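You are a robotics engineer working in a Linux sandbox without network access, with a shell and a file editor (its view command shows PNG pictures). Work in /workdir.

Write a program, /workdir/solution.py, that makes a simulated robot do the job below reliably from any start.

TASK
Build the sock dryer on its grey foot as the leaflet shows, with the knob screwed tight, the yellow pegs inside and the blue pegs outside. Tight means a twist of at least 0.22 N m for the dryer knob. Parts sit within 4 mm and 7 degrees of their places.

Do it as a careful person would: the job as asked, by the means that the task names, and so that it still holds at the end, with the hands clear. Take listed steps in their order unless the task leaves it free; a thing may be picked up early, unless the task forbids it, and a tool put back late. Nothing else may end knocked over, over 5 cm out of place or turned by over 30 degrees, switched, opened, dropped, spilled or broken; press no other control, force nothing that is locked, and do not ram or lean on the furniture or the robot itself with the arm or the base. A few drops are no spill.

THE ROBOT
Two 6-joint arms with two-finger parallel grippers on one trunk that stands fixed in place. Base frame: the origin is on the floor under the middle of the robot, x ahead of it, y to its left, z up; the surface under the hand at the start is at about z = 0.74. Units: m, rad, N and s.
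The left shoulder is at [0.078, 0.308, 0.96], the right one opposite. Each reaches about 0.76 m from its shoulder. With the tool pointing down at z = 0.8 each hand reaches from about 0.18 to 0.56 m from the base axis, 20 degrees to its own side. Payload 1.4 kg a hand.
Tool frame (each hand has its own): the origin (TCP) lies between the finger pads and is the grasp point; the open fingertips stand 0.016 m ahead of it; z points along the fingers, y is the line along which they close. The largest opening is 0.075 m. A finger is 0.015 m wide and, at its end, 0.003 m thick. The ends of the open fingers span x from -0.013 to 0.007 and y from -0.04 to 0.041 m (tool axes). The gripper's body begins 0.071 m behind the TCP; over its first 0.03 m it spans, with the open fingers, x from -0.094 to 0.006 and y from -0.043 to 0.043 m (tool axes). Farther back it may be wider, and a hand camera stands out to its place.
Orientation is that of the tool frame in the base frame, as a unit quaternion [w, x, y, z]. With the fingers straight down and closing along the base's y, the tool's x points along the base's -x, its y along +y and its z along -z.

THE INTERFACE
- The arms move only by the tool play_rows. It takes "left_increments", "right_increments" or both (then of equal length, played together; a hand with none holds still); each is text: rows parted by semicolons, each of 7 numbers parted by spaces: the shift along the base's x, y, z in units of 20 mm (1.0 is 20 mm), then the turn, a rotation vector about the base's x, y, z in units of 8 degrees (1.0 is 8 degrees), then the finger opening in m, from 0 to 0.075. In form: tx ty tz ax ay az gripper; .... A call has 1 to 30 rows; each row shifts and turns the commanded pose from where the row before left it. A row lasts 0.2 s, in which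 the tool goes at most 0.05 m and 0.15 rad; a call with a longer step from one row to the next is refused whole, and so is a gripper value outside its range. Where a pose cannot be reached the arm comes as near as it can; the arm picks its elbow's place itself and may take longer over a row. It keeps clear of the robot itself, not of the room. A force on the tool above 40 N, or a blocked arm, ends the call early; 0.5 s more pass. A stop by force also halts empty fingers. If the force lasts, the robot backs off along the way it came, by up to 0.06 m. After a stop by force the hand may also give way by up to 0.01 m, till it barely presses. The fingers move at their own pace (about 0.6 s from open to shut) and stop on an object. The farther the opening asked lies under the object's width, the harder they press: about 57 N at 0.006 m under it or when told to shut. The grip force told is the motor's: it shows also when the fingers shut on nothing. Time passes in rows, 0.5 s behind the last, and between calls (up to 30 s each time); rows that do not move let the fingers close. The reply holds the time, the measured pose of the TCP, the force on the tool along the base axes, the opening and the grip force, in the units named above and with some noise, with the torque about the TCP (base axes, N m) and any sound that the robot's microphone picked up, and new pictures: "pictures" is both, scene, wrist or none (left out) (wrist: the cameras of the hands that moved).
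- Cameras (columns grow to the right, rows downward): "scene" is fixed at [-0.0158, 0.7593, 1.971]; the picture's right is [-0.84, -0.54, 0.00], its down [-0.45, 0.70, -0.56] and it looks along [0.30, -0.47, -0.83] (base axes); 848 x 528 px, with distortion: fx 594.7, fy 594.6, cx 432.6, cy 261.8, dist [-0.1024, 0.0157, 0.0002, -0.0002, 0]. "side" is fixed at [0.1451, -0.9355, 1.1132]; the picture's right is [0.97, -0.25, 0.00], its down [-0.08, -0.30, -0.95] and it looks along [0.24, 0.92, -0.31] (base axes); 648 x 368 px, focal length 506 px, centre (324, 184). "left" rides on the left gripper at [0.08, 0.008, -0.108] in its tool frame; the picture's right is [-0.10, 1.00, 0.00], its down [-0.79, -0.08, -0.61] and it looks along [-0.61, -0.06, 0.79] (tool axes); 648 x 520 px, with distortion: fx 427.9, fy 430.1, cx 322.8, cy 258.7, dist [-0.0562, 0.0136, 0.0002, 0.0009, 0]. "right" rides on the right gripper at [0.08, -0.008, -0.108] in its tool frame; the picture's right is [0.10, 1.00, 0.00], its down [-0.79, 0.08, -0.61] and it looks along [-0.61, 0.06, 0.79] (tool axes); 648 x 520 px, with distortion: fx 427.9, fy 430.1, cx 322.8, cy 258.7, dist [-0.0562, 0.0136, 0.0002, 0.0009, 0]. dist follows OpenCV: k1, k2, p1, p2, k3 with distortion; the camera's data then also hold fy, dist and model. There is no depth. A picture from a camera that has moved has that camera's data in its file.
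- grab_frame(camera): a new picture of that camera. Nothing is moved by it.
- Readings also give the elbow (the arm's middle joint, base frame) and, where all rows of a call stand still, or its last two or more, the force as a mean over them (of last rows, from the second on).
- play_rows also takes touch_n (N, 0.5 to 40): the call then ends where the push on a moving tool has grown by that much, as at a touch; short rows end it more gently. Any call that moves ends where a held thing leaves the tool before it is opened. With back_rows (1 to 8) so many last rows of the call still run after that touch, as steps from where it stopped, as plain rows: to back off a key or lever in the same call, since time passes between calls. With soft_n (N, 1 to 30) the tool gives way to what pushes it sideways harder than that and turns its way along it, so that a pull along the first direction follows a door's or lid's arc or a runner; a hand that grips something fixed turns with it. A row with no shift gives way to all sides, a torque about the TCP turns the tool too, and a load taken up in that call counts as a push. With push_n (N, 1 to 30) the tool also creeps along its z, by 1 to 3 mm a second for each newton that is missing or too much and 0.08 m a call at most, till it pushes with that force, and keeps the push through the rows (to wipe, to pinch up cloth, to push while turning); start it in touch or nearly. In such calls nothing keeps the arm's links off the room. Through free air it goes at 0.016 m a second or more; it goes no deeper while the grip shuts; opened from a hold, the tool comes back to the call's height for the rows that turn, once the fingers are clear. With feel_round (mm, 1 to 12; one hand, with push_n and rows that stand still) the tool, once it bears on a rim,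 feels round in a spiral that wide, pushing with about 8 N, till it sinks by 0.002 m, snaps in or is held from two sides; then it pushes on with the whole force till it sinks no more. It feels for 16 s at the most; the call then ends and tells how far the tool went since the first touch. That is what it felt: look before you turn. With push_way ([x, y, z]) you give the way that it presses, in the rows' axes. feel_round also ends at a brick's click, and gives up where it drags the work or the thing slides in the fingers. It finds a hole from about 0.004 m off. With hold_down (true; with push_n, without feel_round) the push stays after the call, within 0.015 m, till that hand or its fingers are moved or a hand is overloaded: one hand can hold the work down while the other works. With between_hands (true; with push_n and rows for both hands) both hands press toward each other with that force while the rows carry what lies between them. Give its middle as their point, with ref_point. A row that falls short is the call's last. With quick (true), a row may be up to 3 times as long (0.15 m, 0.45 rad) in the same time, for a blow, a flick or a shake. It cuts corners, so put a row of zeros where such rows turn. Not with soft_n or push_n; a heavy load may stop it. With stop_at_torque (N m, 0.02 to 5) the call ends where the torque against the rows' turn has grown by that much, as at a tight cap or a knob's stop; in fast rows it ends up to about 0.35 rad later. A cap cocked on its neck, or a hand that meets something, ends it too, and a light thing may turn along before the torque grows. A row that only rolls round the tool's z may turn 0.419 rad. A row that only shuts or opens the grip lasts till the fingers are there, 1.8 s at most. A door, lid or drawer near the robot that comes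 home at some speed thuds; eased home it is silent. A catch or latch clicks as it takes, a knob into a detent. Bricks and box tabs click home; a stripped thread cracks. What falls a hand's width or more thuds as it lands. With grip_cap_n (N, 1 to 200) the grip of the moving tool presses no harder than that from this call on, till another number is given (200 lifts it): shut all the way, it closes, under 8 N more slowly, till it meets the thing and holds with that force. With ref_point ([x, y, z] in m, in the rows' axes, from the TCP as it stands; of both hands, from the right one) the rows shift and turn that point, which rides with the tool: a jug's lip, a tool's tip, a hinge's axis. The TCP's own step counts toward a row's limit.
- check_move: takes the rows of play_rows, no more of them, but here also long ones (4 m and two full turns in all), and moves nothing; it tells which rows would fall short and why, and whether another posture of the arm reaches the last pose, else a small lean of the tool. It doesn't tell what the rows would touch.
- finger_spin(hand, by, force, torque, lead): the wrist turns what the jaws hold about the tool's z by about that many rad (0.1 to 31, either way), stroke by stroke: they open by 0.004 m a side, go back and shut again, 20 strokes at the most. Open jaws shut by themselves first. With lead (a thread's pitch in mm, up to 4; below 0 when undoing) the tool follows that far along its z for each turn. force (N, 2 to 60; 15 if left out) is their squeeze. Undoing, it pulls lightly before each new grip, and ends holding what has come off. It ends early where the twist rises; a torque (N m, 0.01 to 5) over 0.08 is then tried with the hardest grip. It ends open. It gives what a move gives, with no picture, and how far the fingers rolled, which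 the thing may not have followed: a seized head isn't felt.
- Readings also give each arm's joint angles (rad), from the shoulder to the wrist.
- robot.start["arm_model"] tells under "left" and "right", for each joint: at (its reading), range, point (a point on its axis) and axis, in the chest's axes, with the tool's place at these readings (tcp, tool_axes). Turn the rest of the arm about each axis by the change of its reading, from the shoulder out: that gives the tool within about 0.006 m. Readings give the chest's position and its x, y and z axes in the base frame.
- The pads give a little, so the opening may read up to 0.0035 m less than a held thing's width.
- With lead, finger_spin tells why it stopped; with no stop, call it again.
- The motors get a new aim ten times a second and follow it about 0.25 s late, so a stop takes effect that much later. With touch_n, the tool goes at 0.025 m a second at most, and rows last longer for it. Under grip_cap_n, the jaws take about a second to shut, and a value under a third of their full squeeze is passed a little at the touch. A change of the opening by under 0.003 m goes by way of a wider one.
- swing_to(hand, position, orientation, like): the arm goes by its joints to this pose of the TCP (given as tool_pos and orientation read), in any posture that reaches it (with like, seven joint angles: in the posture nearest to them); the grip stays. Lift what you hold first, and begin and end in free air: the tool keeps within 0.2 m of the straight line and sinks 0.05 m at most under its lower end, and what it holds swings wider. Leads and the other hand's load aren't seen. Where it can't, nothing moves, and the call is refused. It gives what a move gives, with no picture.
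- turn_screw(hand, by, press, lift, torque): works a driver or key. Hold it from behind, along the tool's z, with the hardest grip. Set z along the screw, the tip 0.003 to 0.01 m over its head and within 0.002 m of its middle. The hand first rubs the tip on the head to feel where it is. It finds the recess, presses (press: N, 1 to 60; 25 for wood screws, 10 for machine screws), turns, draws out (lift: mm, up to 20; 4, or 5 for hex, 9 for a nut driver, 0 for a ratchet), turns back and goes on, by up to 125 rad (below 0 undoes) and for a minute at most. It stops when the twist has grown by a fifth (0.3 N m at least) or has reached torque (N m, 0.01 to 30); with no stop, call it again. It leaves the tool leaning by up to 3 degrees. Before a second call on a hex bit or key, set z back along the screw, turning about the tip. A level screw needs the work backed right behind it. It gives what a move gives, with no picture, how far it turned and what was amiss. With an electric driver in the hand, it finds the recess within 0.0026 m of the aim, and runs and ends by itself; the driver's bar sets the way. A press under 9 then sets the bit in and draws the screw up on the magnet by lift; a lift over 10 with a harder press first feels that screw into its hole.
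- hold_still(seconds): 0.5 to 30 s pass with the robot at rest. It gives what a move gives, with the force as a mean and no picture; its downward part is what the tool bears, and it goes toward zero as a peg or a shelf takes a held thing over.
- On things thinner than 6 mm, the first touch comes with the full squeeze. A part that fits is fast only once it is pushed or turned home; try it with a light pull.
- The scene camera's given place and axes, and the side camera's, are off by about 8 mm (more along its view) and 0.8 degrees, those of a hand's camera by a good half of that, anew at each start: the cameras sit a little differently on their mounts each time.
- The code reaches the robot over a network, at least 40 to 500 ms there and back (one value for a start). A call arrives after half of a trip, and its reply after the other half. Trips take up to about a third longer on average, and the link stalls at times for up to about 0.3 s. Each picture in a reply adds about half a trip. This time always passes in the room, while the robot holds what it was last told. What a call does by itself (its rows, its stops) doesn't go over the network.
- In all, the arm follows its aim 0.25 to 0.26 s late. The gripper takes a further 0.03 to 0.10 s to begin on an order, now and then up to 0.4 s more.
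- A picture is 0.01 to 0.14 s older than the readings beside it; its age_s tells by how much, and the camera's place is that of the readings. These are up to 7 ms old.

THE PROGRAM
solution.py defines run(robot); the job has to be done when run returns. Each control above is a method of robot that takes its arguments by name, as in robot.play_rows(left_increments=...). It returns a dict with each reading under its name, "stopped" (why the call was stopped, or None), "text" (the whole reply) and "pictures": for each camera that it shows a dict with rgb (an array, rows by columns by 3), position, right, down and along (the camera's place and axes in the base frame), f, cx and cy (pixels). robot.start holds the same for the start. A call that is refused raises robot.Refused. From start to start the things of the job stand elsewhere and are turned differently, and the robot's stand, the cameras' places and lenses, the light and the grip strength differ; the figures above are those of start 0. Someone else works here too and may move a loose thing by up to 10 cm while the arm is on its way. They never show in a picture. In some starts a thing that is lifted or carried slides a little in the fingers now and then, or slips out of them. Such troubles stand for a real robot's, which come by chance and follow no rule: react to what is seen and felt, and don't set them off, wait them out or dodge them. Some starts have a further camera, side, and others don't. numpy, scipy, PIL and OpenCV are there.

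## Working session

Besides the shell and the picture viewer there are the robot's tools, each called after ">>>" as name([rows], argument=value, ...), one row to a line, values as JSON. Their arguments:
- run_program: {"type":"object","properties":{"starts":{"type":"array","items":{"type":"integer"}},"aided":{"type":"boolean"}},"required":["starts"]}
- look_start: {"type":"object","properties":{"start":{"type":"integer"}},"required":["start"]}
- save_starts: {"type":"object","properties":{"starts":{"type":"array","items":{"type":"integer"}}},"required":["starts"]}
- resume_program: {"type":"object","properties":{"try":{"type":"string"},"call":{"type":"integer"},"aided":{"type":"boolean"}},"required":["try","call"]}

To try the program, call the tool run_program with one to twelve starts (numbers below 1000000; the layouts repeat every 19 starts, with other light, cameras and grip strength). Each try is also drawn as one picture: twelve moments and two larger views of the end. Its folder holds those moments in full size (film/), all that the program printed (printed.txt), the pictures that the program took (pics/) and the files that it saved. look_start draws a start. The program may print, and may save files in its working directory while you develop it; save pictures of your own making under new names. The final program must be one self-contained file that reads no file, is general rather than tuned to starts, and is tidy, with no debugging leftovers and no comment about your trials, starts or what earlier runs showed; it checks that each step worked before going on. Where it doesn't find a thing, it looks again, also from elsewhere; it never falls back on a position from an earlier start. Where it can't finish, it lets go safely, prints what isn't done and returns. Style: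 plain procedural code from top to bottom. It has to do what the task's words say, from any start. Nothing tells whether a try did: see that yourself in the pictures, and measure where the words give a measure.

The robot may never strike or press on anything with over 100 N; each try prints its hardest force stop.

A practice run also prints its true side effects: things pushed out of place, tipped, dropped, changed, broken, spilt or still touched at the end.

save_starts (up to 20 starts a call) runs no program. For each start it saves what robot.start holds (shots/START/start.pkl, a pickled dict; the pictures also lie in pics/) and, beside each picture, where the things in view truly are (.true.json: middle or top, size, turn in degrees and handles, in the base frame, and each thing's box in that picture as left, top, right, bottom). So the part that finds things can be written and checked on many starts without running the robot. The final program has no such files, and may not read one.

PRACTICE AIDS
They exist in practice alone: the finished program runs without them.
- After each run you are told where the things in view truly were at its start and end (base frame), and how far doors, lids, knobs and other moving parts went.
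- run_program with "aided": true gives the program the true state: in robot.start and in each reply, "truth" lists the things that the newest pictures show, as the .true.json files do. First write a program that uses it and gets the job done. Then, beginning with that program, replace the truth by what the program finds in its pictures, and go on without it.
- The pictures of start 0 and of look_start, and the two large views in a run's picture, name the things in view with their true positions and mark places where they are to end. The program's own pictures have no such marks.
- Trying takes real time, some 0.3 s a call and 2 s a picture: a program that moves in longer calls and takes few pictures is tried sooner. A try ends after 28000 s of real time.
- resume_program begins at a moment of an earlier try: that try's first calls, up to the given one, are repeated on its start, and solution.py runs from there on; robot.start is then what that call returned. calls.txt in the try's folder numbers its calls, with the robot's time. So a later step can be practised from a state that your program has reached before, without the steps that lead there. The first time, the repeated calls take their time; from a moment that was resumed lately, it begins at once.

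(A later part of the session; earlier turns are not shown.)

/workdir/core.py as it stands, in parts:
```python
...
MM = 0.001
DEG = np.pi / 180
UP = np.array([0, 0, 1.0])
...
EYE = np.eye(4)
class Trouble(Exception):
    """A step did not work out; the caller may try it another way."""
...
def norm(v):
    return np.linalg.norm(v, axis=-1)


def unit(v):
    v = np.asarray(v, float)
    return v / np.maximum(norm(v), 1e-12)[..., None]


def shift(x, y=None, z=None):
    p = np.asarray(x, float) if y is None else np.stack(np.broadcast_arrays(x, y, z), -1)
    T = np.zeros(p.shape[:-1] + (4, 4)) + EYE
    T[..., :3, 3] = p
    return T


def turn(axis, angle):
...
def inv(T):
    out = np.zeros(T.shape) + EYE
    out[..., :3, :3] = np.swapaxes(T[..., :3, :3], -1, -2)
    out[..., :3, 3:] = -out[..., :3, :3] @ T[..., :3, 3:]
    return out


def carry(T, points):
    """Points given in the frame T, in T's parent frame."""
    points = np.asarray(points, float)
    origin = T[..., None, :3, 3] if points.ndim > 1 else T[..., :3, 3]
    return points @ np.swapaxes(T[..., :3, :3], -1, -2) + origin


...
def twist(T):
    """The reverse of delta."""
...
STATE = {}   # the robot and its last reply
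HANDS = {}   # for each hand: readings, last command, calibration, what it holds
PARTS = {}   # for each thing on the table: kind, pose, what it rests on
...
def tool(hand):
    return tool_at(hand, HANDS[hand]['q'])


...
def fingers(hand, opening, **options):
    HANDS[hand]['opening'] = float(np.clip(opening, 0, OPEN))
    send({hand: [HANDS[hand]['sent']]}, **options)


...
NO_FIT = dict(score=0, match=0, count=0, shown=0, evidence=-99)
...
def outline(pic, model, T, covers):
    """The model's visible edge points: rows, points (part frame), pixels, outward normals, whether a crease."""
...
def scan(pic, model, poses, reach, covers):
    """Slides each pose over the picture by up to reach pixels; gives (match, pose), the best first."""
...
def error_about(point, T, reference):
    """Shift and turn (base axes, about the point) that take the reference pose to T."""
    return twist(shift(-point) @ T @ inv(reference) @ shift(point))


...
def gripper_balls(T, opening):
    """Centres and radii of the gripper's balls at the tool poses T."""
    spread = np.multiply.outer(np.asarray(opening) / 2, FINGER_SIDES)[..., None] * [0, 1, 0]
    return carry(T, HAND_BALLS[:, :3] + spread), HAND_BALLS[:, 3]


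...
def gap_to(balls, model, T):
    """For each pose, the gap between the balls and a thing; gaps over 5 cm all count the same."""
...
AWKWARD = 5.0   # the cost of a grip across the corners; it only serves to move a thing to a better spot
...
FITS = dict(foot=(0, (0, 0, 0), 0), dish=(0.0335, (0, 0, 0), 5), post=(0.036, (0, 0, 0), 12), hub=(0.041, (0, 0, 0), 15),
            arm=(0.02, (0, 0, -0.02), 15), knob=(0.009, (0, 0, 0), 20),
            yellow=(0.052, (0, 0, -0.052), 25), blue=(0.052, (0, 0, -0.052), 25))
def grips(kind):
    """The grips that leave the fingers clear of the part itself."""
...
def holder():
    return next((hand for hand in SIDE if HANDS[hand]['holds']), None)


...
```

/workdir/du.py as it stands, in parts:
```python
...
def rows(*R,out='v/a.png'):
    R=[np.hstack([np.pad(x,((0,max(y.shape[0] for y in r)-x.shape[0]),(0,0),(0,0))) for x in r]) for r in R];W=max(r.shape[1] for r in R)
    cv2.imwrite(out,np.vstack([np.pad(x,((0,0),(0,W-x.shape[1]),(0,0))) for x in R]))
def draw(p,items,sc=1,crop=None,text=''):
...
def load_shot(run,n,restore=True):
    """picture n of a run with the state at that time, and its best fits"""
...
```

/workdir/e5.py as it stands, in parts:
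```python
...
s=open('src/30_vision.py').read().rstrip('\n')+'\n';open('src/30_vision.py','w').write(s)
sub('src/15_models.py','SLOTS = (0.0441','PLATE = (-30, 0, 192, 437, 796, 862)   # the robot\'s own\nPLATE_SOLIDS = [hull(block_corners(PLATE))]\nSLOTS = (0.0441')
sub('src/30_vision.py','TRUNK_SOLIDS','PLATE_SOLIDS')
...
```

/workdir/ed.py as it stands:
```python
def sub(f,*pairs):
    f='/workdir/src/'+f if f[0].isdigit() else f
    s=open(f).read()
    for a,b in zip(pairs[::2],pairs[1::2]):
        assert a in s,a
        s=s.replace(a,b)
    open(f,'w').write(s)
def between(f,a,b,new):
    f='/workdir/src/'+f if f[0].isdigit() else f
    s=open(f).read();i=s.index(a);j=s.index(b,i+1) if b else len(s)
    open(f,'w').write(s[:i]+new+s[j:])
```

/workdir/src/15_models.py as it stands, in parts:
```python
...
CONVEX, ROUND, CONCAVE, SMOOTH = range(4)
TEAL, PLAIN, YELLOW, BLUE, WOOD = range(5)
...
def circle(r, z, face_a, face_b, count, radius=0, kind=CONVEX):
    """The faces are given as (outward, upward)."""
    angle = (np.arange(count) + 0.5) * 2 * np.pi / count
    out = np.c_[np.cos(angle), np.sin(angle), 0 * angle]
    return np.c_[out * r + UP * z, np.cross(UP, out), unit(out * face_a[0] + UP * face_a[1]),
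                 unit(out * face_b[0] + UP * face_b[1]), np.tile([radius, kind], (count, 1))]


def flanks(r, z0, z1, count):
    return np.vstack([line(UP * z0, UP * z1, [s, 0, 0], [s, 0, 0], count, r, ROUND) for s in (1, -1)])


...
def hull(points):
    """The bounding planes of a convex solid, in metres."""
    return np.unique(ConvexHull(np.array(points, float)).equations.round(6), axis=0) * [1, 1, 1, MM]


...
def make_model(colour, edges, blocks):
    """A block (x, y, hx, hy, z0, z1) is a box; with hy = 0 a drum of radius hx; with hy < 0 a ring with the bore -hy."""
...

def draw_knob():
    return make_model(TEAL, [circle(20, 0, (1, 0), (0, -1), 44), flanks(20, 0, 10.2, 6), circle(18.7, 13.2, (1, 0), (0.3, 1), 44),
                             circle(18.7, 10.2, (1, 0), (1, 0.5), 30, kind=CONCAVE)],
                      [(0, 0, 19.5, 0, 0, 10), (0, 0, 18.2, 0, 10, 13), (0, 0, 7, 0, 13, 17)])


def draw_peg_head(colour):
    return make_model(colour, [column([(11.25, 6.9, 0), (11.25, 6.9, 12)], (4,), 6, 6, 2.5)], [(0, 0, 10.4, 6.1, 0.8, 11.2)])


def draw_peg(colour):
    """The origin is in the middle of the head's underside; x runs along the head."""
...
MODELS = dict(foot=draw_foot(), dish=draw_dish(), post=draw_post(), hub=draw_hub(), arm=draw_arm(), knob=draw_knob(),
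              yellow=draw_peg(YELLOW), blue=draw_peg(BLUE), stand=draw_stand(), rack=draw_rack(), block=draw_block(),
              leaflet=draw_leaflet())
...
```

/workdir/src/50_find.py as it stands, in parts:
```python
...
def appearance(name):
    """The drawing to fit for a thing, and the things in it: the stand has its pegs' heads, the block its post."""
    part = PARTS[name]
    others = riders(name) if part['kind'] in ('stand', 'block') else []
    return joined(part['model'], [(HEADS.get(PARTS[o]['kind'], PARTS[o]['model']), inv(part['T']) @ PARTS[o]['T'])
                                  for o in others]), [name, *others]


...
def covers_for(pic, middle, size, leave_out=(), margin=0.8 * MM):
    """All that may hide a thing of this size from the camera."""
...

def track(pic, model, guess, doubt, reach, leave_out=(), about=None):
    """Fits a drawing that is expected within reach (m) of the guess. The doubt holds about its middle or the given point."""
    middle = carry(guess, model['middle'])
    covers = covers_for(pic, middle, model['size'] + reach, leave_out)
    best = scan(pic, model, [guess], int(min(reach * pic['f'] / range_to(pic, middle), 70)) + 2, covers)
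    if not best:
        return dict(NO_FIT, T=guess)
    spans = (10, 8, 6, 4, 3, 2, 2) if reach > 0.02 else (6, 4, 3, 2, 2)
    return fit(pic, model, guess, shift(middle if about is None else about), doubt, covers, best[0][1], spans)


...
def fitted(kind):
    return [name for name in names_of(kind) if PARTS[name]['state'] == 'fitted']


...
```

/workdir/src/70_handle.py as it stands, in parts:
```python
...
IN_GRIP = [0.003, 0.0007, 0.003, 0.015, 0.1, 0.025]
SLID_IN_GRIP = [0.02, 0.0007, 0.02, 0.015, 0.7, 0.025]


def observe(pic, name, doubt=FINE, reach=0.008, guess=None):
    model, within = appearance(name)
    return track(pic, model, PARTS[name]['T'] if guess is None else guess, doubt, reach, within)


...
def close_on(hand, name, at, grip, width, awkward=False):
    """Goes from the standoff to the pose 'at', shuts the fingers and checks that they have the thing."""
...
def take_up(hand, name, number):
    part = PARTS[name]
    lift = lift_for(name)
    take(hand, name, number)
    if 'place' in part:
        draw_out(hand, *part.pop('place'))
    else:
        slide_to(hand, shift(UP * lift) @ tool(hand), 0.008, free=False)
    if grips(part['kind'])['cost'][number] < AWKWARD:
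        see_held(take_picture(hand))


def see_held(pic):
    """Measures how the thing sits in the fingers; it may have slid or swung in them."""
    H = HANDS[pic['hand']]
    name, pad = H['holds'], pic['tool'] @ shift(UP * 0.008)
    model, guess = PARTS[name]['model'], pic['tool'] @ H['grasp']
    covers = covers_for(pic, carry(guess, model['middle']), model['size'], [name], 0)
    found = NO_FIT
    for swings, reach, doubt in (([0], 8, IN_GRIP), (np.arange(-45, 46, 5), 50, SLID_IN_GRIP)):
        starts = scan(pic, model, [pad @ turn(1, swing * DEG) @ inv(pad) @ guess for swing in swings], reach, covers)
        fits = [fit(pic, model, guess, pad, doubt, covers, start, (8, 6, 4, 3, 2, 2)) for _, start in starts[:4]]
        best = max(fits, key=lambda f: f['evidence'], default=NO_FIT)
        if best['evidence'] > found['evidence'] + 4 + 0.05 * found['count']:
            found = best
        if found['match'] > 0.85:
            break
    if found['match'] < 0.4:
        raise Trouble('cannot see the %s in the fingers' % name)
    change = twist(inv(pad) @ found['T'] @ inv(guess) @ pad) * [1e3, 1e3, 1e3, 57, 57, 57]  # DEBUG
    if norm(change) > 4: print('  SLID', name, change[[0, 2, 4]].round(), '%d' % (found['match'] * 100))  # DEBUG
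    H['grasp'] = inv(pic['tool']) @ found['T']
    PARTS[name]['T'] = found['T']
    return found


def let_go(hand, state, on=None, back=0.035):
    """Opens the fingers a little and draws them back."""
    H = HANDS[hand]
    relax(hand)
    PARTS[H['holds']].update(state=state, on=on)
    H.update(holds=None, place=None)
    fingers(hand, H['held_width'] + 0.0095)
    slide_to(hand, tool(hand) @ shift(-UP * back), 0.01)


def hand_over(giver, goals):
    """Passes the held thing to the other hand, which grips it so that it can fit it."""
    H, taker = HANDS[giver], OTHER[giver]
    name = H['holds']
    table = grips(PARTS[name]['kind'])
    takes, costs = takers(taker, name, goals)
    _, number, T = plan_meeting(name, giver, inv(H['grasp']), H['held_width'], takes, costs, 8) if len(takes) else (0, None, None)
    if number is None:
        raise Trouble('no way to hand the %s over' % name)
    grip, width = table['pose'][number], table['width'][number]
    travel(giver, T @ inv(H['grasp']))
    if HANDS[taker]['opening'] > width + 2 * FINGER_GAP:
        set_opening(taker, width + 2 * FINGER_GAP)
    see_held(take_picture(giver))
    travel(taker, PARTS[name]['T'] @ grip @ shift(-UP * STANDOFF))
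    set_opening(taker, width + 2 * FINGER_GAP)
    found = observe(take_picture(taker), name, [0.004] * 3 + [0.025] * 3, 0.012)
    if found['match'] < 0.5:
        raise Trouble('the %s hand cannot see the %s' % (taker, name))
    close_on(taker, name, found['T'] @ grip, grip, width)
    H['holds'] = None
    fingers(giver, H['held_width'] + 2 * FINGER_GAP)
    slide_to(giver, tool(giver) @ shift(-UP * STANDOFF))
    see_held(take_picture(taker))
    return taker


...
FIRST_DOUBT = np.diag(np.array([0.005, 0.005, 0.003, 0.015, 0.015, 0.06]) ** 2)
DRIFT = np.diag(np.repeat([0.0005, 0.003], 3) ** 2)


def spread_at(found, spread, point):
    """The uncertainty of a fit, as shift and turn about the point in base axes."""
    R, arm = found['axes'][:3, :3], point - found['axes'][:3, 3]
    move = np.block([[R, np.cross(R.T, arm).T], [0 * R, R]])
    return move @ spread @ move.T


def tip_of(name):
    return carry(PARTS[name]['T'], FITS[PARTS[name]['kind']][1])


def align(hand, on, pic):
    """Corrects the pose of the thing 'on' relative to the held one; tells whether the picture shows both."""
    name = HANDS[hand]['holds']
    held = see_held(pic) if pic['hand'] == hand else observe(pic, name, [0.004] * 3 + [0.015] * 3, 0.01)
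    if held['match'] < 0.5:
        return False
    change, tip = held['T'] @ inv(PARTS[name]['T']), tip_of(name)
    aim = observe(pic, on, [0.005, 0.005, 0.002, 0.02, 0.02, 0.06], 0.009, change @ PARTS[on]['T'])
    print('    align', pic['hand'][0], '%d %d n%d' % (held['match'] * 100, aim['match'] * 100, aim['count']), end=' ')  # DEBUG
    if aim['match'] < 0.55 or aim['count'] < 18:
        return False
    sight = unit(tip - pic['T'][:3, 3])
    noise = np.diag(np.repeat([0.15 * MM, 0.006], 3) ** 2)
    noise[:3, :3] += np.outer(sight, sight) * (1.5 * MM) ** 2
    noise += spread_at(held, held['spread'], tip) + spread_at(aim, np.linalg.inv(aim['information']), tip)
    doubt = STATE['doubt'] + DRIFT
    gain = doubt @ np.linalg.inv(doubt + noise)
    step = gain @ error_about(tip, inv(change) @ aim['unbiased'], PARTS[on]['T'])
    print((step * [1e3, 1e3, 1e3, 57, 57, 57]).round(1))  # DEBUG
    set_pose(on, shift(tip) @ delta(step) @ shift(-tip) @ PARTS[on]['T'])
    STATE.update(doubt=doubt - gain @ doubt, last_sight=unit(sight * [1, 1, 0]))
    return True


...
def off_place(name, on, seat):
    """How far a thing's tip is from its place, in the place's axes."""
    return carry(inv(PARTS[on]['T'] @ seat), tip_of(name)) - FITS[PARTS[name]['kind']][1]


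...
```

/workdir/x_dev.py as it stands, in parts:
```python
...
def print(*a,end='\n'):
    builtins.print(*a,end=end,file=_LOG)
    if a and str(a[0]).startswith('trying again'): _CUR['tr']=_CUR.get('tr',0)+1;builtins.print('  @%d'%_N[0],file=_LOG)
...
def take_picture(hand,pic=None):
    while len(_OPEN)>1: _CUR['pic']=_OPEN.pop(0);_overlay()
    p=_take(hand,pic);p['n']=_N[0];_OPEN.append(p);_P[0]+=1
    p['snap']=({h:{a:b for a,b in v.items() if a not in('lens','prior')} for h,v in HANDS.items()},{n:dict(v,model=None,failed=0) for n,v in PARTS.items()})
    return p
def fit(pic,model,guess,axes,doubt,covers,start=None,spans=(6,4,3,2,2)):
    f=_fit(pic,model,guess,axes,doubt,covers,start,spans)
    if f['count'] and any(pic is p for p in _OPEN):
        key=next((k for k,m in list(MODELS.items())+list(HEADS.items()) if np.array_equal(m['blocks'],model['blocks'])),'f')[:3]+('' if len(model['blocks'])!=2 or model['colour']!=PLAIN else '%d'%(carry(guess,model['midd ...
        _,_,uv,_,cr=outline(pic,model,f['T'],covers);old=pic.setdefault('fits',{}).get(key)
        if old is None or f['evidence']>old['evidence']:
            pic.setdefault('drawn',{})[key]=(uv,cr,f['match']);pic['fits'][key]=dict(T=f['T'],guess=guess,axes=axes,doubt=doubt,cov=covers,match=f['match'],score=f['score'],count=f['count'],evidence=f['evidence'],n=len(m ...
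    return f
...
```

View /workdir/v/a.png

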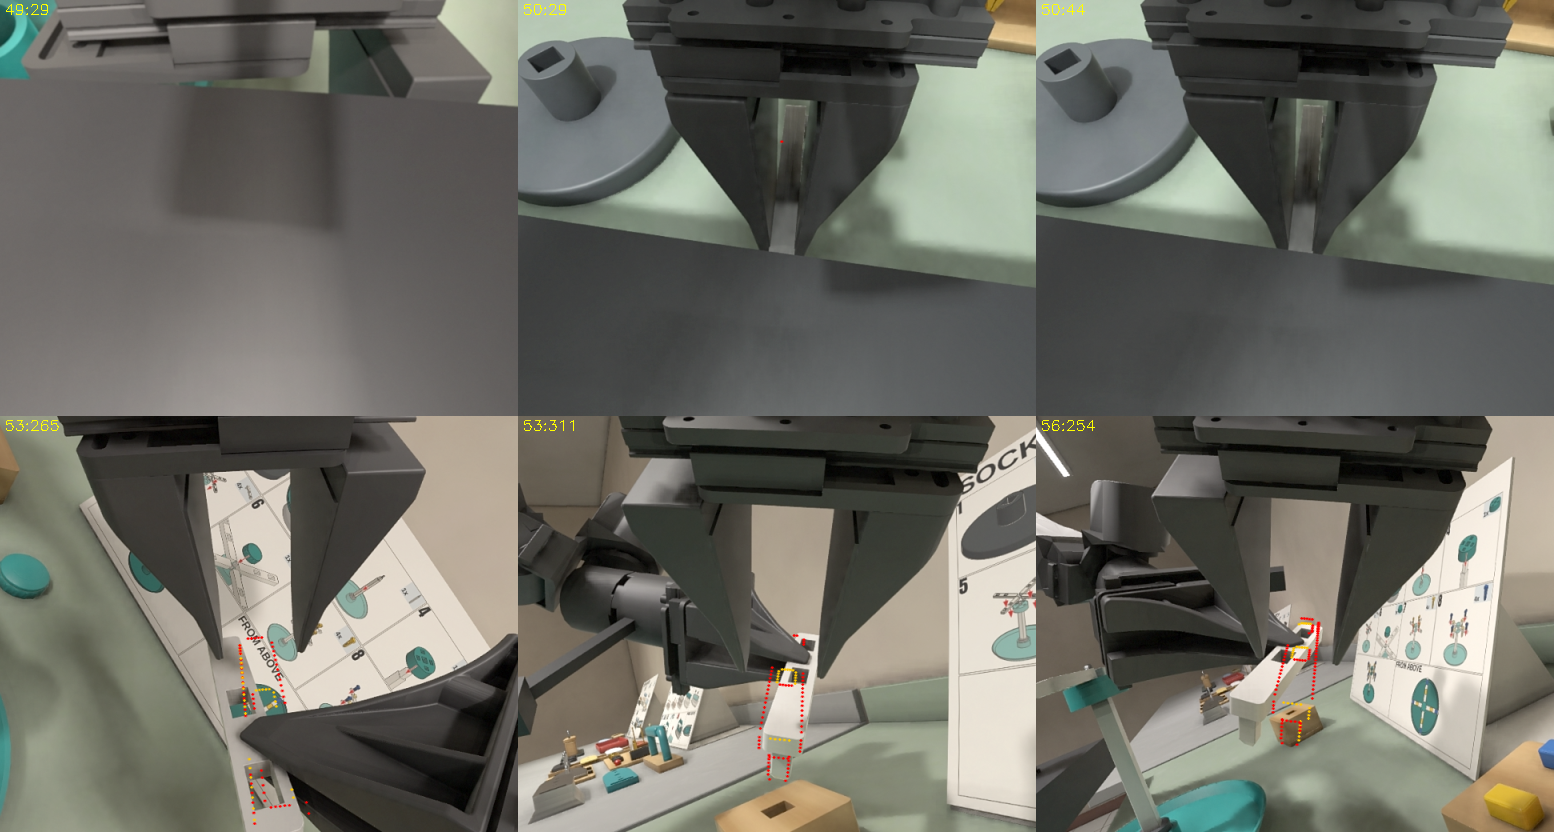

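```bash
cd /workdir && python - <<'E'
from ed import *
between('src/15_models.py','def draw_knob():','def draw_peg_head','''def draw_knob():
    dome = np.array([(18.8, 13), (13, 16.4), (6, 17.7), (0, 18)])
    faces = np.diff(dome, axis=0)[:, ::-1] * [1, -1]
    edges = [circle(19.6, 0, (1, 0), (0, -1), 44), flanks(19.6, 0, 10, 6), circle(18.8, 10, (1, 0), (1, 0.5), 30, kind=CONCAVE),
             circle(*dome[0], (1, 0), faces[0], 56), circle(*dome[1], *faces[:2], 44, kind=SMOOTH), circle(*dome[2], *faces[1:], 22, kind=SMOOTH)]
    model = make_model(TEAL, edges, [(0, 0, 19.5, 0, 0, 10), (0, 0, 18.2, 0, 10, 13), (0, 0, 7, 0, 13, 17)])
    model['solids'][2] = hull([way * r + UP * (z - 0.2) for r, z in dome for way in turn(2, np.arange(16) * np.pi / 8)[:, :3, 0]])
    return model


''')
sub('src/50_find.py','''def track(pic, model, guess, doubt, reach, leave_out=(), about=None):
    """Fits a drawing that is expected within reach (m) of the guess. The doubt holds about its middle or the given point."""
''','''def track(pic, model, guess, doubt, reach, leave_out=(), about=None, yaws=(0,)):
    """Fits a drawing that is expected within reach (m) of the guess, at one of the yaws. The doubt holds about its middle or the given point."""
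''',"best = scan(pic, model, [guess], int(","best = scan(pic, model, guess @ turn(2, yaws), int(")
f='src/70_handle.py'
sub(f,'''SLID_IN_GRIP = [0.02, 0.0007, 0.02, 0.015, 0.7, 0.025]
''','''SLID_IN_GRIP = [0.02, 0.0007, 0.02, 0.015, 0.7, 0.025]
BETWEEN_ARMS = np.repeat([0.004, 0.025], 3)
ARM_YAWS = np.arange(-8, 9, 2) * DEG
# Poses in which a part looks much the same.
TWINS = {kind: [shift(MODELS[kind]['middle'] * [1, 1, 0] + UP * height) @ turn(axis, np.pi) @ shift(MODELS[kind]['middle'] * [-1, -1, 0] - UP * height)
                for axis in axes] for kind, height, axes in (('arm', 0.005, (0, 1, 2)), ('hub', 0.011, (0,)))}
''','''    model, within = appearance(name)
    return track(pic, model, PARTS[name]['T'] if guess is None else guess, doubt, reach, within)
''','''    model, within = appearance(name)
    return track(pic, model, PARTS[name]['T'] if guess is None else guess, doubt, reach, within, yaws=ARM_YAWS if name in fitted('arm') else (0,))
''')
between(f,"    if grips(part['kind'])['cost'][number] < AWKWARD:\n        see_held","def let_go",'''    if grips(part['kind'])['cost'][number] < AWKWARD:
        see_held(take_picture(hand), True)


def fit_held(pic, hand, may_be_twin):
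    """Finds a thing in the fingers, with either camera; it may have slid or swung in them. None if they are out of sight."""
    H, own = HANDS[hand], pic['hand'] == hand
    gripper, part = pic['tool' if own else 'other_tool'], PARTS[H['holds']]
    model, guess, pad = part['model'], gripper @ H['grasp'], gripper @ shift(UP * 0.008)
    covers = covers_for(pic, carry(guess, model['middle']), model['size'], [H['holds']], 0)
    if len(outline(pic, model, guess, covers)[0]) < 20:
        return None

    def best_near(T, swings, reach, doubt):
        starts = scan(pic, model, pad @ turn(1, np.multiply(swings, DEG)) @ inv(pad) @ T, reach + 25 * (not own), covers)
        fits = [fit(pic, model, T, pad, np.hypot(doubt, BETWEEN_ARMS * (not own)), covers, start, (8, 6, 4, 3, 2, 2)) for _, start in starts[:4]]
        return max(fits, key=lambda f: f['evidence'], default=NO_FIT)

    def better(a, b, lead):
        return b if b['count'] > 15 and b['evidence'] > a['evidence'] + lead + 0.05 * a['count'] else a

    found = best_near(guess, [0], 8, IN_GRIP)
    if found['match'] < 0.85:
        found = better(found, best_near(guess, range(-45, 46, 5), 50, SLID_IN_GRIP), 4)
    for T in [T @ twin for twin in TWINS.get(part['kind'], []) for T in (guess, found.get('T', guess))] if may_be_twin else []:
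        if gap_to(gripper_balls(inv(T) @ gripper, H['width'] + 0.004), model, EYE) > -0.002:
            found = better(found, best_near(T, [0], 8, IN_GRIP), 8)
    return found


def see_held(pic, may_be_twin=False):
    """Measures how the thing sits in the fingers of the hand that took the picture."""
    H = HANDS[pic['hand']]
    found = fit_held(pic, pic['hand'], may_be_twin)
    if found is None:
        return NO_FIT
    if found['match'] < 0.4:
        raise Trouble('cannot see the %s in the fingers' % H['holds'])
    change = twist(inv(shift(UP * 0.008)) @ inv(pic['tool']) @ found['T'] @ inv(H['grasp']) @ shift(UP * 0.008)) * [1e3, 1e3, 1e3, 57, 57, 57]  # DEBUG
    if norm(change) > 4: print('  SLID', H['holds'], change.round(), '%d' % (found['match'] * 100))  # DEBUG
    H['grasp'] = inv(pic['tool']) @ found['T']
    PARTS[H['holds']]['T'] = found['T']
    return found


''')
between(f,"    found = observe(take_picture(taker), name, [0.004] * 3","    H['holds'] = None\n    fingers(giver",'''    found = fit_held(take_picture(taker), giver, True) or NO_FIT
    if found['match'] < 0.5:
        raise Trouble('the %s hand cannot see the %s' % (taker, name))
    moved = twist(inv(PARTS[name]['T'] @ grip) @ found['T'] @ grip)
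    print('  meet', (moved * [1e3, 1e3, 1e3, 57, 57, 57]).round(), '%d' % (found['match'] * 100))  # DEBUG
    if norm(moved[:3]) > 0.011 or norm(moved[3:]) > 6 * DEG:
        H['grasp'] = inv(tool(giver)) @ found['T']
        raise Trouble('the %s sits otherwise in the fingers than thought' % name)
    close_on(taker, name, found['T'] @ grip, grip, width)
''')
sub(f,"    see_held(take_picture(taker))\n    return taker","    see_held(take_picture(taker), True)\n    return taker")
between(f,"def align(hand, on, pic):","    doubt = STATE['doubt'] + DRIFT",'''def sight_on(pic, on, change, tip):
    """How far a thing is from where it is thought to be (about the point tip), and the spread of that. The hub's arms tell of it too."""
    weights, errors = [], []
    for name in [on] + fitted('arm') * (on == 'hub'):
        aim = observe(pic, name, [0.005, 0.005, 0.002 + 0.002 * (name != on), 0.02, 0.02, 0.06], 0.009, change @ PARTS[name]['T'])
        print('%d n%d' % (aim['match'] * 100, aim['count']), end=' ')  # DEBUG
        if aim['match'] > 0.55 and aim['count'] > (18 if name == on else 30):
            play = spread_at(dict(axes=PARTS[name]['T']), ARM_PLAY * (name != on), tip)
            weights.append(np.linalg.inv(spread_at(aim, np.linalg.inv(aim['information']), tip) + play))
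            errors.append(error_about(tip, inv(change) @ aim['unbiased'], PARTS[name]['T']))
    if not weights:
        return None, None
    spread = np.linalg.inv(sum(weights))
    return spread @ sum(w @ e for w, e in zip(weights, errors)), spread


def align(hand, on, pic):
    """Corrects the pose of the thing 'on' relative to the held one; tells whether the picture shows both."""
    name = HANDS[hand]['holds']
    held = see_held(pic) if pic['hand'] == hand else observe(pic, name, [0.004] * 3 + [0.015] * 3, 0.01)
    if held['match'] < 0.5:
        return False
    tip = tip_of(name)
    print('    align', pic['hand'][0], '%d' % (held['match'] * 100), end=' ')  # DEBUG
    error, spread = sight_on(pic, on, held['T'] @ inv(PARTS[name]['T']), tip)
    if error is None:
        return False
    sight = unit(tip - pic['T'][:3, 3])
    noise = np.diag(np.repeat([0.15 * MM, 0.006], 3) ** 2) + spread + spread_at(held, held['spread'], tip)
    noise[:3, :3] += np.outer(sight, sight) * (1.5 * MM) ** 2
''')
sub(f,"    step = gain @ error_about(tip, inv(change) @ aim['unbiased'], PARTS[on]['T'])","    step = gain @ error",
"DRIFT = np.diag(np.repeat([0.0005, 0.003], 3) ** 2)\n","DRIFT = np.diag(np.repeat([0.0005, 0.003], 3) ** 2)\nARM_PLAY = np.diag(np.array([0.0005, 0.0005, 0.0008, 0.03, 0.03, 0.05]) ** 2)\n")
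E
python build.py x_dev.py; cat > t55.py <<'E'
from du import *
import io,contextlib
# the picture after the catch stroke and those before it, each judged alone
for s in (48,50,51,52,53,54,56,57):
    run='019_start%d'%s;out=[]
    for f in sorted(glob.glob('runs/%s/f*.pkl'%run)):
        D=pickle.load(open(f,'rb'));n=int(f[-8:-4]);A=D['snap'][1]
        if A.get('knob',{}).get('state')=='held' and 'hub' in D['fits'] and A['hub']['state']=='fitted':
            p,F=load_shot(run,n);h=holder();on,seat='hub',shift(UP*.032);o0=off_place('knob',on,seat);STATE['doubt']=FIRST_DOUBT*9
            b=io.StringIO()
            with contextlib.redirect_stdout(b): ok=align(h,'hub',p)
            t=b.getvalue().split('[')[0].split('align')[-1].strip()
            if s!=57 or n<425 or n>555: print(s,n,t,(o0/MM).round(1),'->',(off_place('knob',on,seat)/MM).round(1),'SLID' if 'SLID' in b.getvalue() else '')
E
python t55.py
```

```text
2665 lines
48 315 l 85 70 n26 96 n101 94 n27 89 n84 18 n7 [-1.8  0.7 25.7] -> [-3.2  6.9 26.7] 
48 317 l 82 68 n22 96 n88 94 n30 90 n78 81 n32 [-0.  -1.2 13.7] -> [-0.3  1.2 14.3] 
48 325 l 89 94 n26 100 n14 98 n87 91 n44 96 n68 [-1.2  3.3  6.8] -> [ 1.3 -0.5  7.1] 
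50 404 l 67 78 n27 88 n81 96 n88 94 n41 27 n9 [-1.  -1.4 21.8] -> [-0.5  0.1 22.4] 
50 406 l 66 81 n25 89 n79 96 n87 92 n43 91 n17 [-0.9  0.4 14.1] -> [-0.9 -0.5 14.9] 
50 415 SLID knob [ 0.5 -0.3  5.7] -> [-1.3  1.7  7.7] SLID
51 315 l 88 82 n34 98 n98 93 n25 77 n27 91 n88 [-0.9 -2.5 26.8] -> [-0.4  0.5 29.5] 
51 317 l 84 99 n33 98 n88 88 n34 78 n42 94 n81 [-1.9 -0.8 14.7] -> [-3.6 -0.4 15.6] 
51 323 l 89 84 n23 96 n18 98 n85 88 n67 87 n32 [0.4 1.3 6.8] -> [1.  1.7 8.5] 
52 510 SLID knob [ 1.5  0.6 22.2] -> [-5.5 -1.8 28.4] SLID
52 513 r 79 68 n21 67 n32 86 n81 92 n93 82 n73 [ 1.5 -0.3 22.9] -> [-2.1  0.3 25.4] 
52 515 l 79 58 n22 80 n72 1 n1 93 n29 95 n86 [-0.3 -0.2 12.7] -> [-2.3 -5.1 16.6] 
52 525 l 86 90 n26 92 n46 95 n69 93 n85 54 n5 [-3.2 -3.6  7.1] -> [ 0.1 -0.4  6.2] 
52 530 l 75 79 n24 79 n71 75 n32 94 n33 96 n86 [ 1.1 -1.1 12.1] -> [-3.1 -3.8 14. ] 
52 539 l 80 94 n26 90 n42 95 n74 91 n80 96 n10 [-1.6 -3.2  4.2] -> [-0.1 -1.   5.9] 
52 545 l 75 76 n23 86 n76 84 n43 95 n41 95 n87 [-0.3 -0.9 10.5] -> [-4.  -2.4 12.4] 
52 547 r 56 61 n24 44 n19 84 n79 90 n89 92 n95 [-0.3 -2.6  9.4] -> [-3.3 -0.7 12.1] 
52 557 SLID knob [-2.7 -3.9  6. ] -> [1.2 1.4 7.4] SLID
53 558 l 82 85 n35 93 n88 86 n25 96 n38 97 n100 [ 0.5 -0.6 26.4] -> [-1.8  2.9 27.1] 
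53 560 l 83 98 n34 97 n83 85 n38 96 n40 98 n91 [-0.2  0.4 13.8] -> [-1.1  0.3 14.4] 
53 569 l 85 94 n28 88 n45 93 n68 99 n88 94 n18 [-2.5  0.   8.4] -> [0.4 1.6 7.7] 
54 343 r 77 76 n19 82 n61 36 n8 96 n95 98 n22 [ 1.   1.3 25.7] -> [ 0.3  3.4 28.3] 
54 345 r 75 95 n29 90 n67 94 n20 95 n87 89 n33 [ 0.2 -0.8 11.5] -> [-0.2 -1.3 11.6] 
54 354 r 81 93 n30 87 n38 87 n69 81 n23 93 n77 [0.7 0.2 6. ] -> [-1.1  0.   7.7] 
56 349 r 78 93 n31 49 n9 92 n31 82 n69 97 n98 [-1.6  0.4 24.6] -> [ 1.2  2.5 27.8] 
56 351 r 80 95 n31 93 n13 89 n40 83 n70 99 n93 [-1.1  1.8 15.1] -> [-0.5  0.5 15.9] 
56 360 r 82 92 n28 91 n80 97 n86 87 n33 90 n34 [ 1.4 -0.8  7.4] -> [-3.6  0.1  8.9] 
57 379 r 77 45 n13 65 n23 54 n38 51 n9 75 n74 [-4.2  4.4 20.8] -> [-0.2  3.6 25.4] 
57 381 l 79 67 n26 94 n68 92 n87 88 n58 96 n101 [-4.6  0.3 23.2] -> [ 4.8  2.1 25.3] 
57 383 r 58 60 n18 74 n36 83 n62 22 n9 83 n78 [-2.   5.2  9.4] -> [-3.1  3.3 13.1] 
57 393 r 77 83 n26 89 n74 24 n13 86 n74 69 n29 [7.8 5.3 6.2] -> [4.5 2.4 8.9] 
57 396 r 67 90 n25 78 n39 82 n66 93 n10 87 n83 [-1.6  5.3 11.3] -> [ 0.3  4.5 12.4] 
57 405 r 76 85 n27 83 n70 50 n22 81 n70 62 n26 [7.7 4.  7.8] -> [5.7 0.7 8.7] 
57 408 r 67 93 n27 81 n36 81 n63 50 n7 92 n91 [-2.8  5.4 12.1] -> [-1.3  6.8 13.2] 
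57 410 l 62 95 n27 85 n10 97 n85 83 n60 92 n98 [-3.2  2.2 15.1] -> [-1.5  7.  11.8] 
57 420 r 78 81 n25 76 n72 62 n23 80 n65 58 n30 [7.3 3.8 6.9] -> [4.1 0.7 9.1] 
57 424 SLID knob [-0.8  6.2 13.6] -> [ 1.2  1.4 18.1] SLID
57 557 l 82 62 n23 43 n36 42 n10 30 n30 37 n41 [3.  1.5 9.4] -> [3.4 2.4 9.9] 
57 560 r 70 52 n14 30 n16 17 n13 0 n0 18 n17 [-2.4  4.2 13.9] -> [-1.5  2.9 14.6] 
57 562 l 50 60 n25 53 n8 29 n25 27 n17 68 n64 [-1.3 -1.7 17. ] -> [-3.7  3.8 18.5] 
57 572 r 79 51 n13 32 n23 35 n14 15 n16 20 n10 [3.4 4.1 6.1] -> [2.5 3.7 6.3] 
57 574 l 95 68 n20 30 n26 34 n27 26 n19 38 n41 [1.7 1.6 7.9] -> [-1.   0.7  7.7] 
```

```bash
cd /workdir && cat > t56.py <<'E'
from du import *
import io,contextlib,sys
# re-measure every held picture in order; print the jumps of the tip along and across the line of sight, twins
J={};tw=[]
for s in (48,50,51,52,53,54,55,56,57):
    run='019_start%d'%s;last=None
    for f in sorted(glob.glob('runs/%s/f*.pkl'%run)):
        D=pickle.load(open(f,'rb'));n=int(f[-8:-4]);H=D['snap'][0][D['pic']['hand']]
        if not H['holds']: continue
        name=H['holds'];kind=name.rstrip('0123456789')
        if kind in('yellow','blue') and s not in(48,53,57) or kind=='foot': continue
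        p,F=load_shot(run,n);h=p['hand'];key=(name,h,H['held_width'])
        if last and last[0]==key: HANDS[h]['grasp']=last[1]
        g0=HANDS[h]['grasp'];r=fit_held(p,h,True)
        if r is None or r['match']<.4: print(s,n,name,'unseen',r and round(r['match'],2));continue
        g=inv(p['tool'])@r['T'];tip=FITS[kind][1];d=carry(g,tip)-carry(g0,tip);sight=unit(carry(g,tip)-HANDS[h]['mount'][:3,3]);ang=norm(twist(inv(g0)@g)[3:])/DEG
        if ang>90: print(s,n,name,'TWIN',round(r['match'],2));continue
        if last and last[0]==key: J.setdefault(kind,[]).append((d@sight*1e3,norm(d-sight*(d@sight))*1e3,ang,r['match']))
        last=(key,g)
for k,v in J.items():
    v=np.abs(np.array(v));print(k,len(v),'along',np.percentile(v[:,0],[50,90,100]),'across',np.percentile(v[:,1],[50,90,100]),'deg',np.percentile(v[:,2],[50,90,100]),'match',np.percentile(v[:,3],[0,10,50]))
E
time python t56.py
```

```text
50 29 arm3 unseen None
50 44 arm3 unseen None
50 62 arm3 unseen None
50 257 arm0 unseen None
53 315 arm2 TWIN 0.79
54 27 arm2 TWIN 0.91
57 144 hub TWIN 0.97
57 815 yellow0 unseen None
57 915 blue5 unseen None
dish 18 along [0.07 0.57 3.23] across [0.05 0.9  4.52] deg [0.14 0.74 6.24] match [0.83 0.87 0.93]
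post 64 along [ 1.56  3.71 11.59] across [1.55 4.29 7.06] deg [0.77 1.95 3.05] match [0.77 0.84 0.89]
hub 34 along [0.05 0.27 3.15] across [0.03 0.16 1.29] deg [0.1  0.27 2.39] match [0.8  0.89 0.93]
arm 145 along [0.23 1.56 6.96] across [ 0.14  0.75 23.12] deg [ 0.17  1.09 15.05] match [0.52 0.83 0.92]
knob 56 along [0.51 1.48 4.42] across [0.13 0.3  0.48] deg [1.17 1.66 3.16] match [0.61 0.67 0.77]
yellow 35 along [0.44 1.36 9.48] across [0.23 1.62 4.28] deg [0.44 2.27 4.33] match [0.43 0.8  0.92]
blue 35 along [0.42 1.18 3.7 ] across [0.19 0.61 0.84] deg [0.4  1.31 3.77] match [0.77 0.86 0.91]
real	2m32.028s
user	2m10.590s
sys	0m7.032s
```

```bash
cd /workdir && cat > t57.py <<'E'
from du import *
import sys
R=[[],[]]
for a in sys.argv[1:]:
    s,n=map(int,a.split(':'));p,F=load_shot('019_start%d'%s,n);h=holder();H=HANDS[h];m=PARTS[H['holds']]['model'];T=p['tool' if p['hand']==h else 'other_tool']@H['grasp']
    for k in (0,1):
        r=fit_held(p,h,k);R[k].append(draw(p,[(m,r['T'],covers_for(p,carry(T,m['middle']),m['size'],[H['holds']],0))],1.3,(200,220),a+' %.0f %.2f n%d'%(r['evidence'],r['match'],r['count'])))
rows(*R)
E
python t57.py 53:315 54:27 57:144 57:146
```

```text
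(no output)
```

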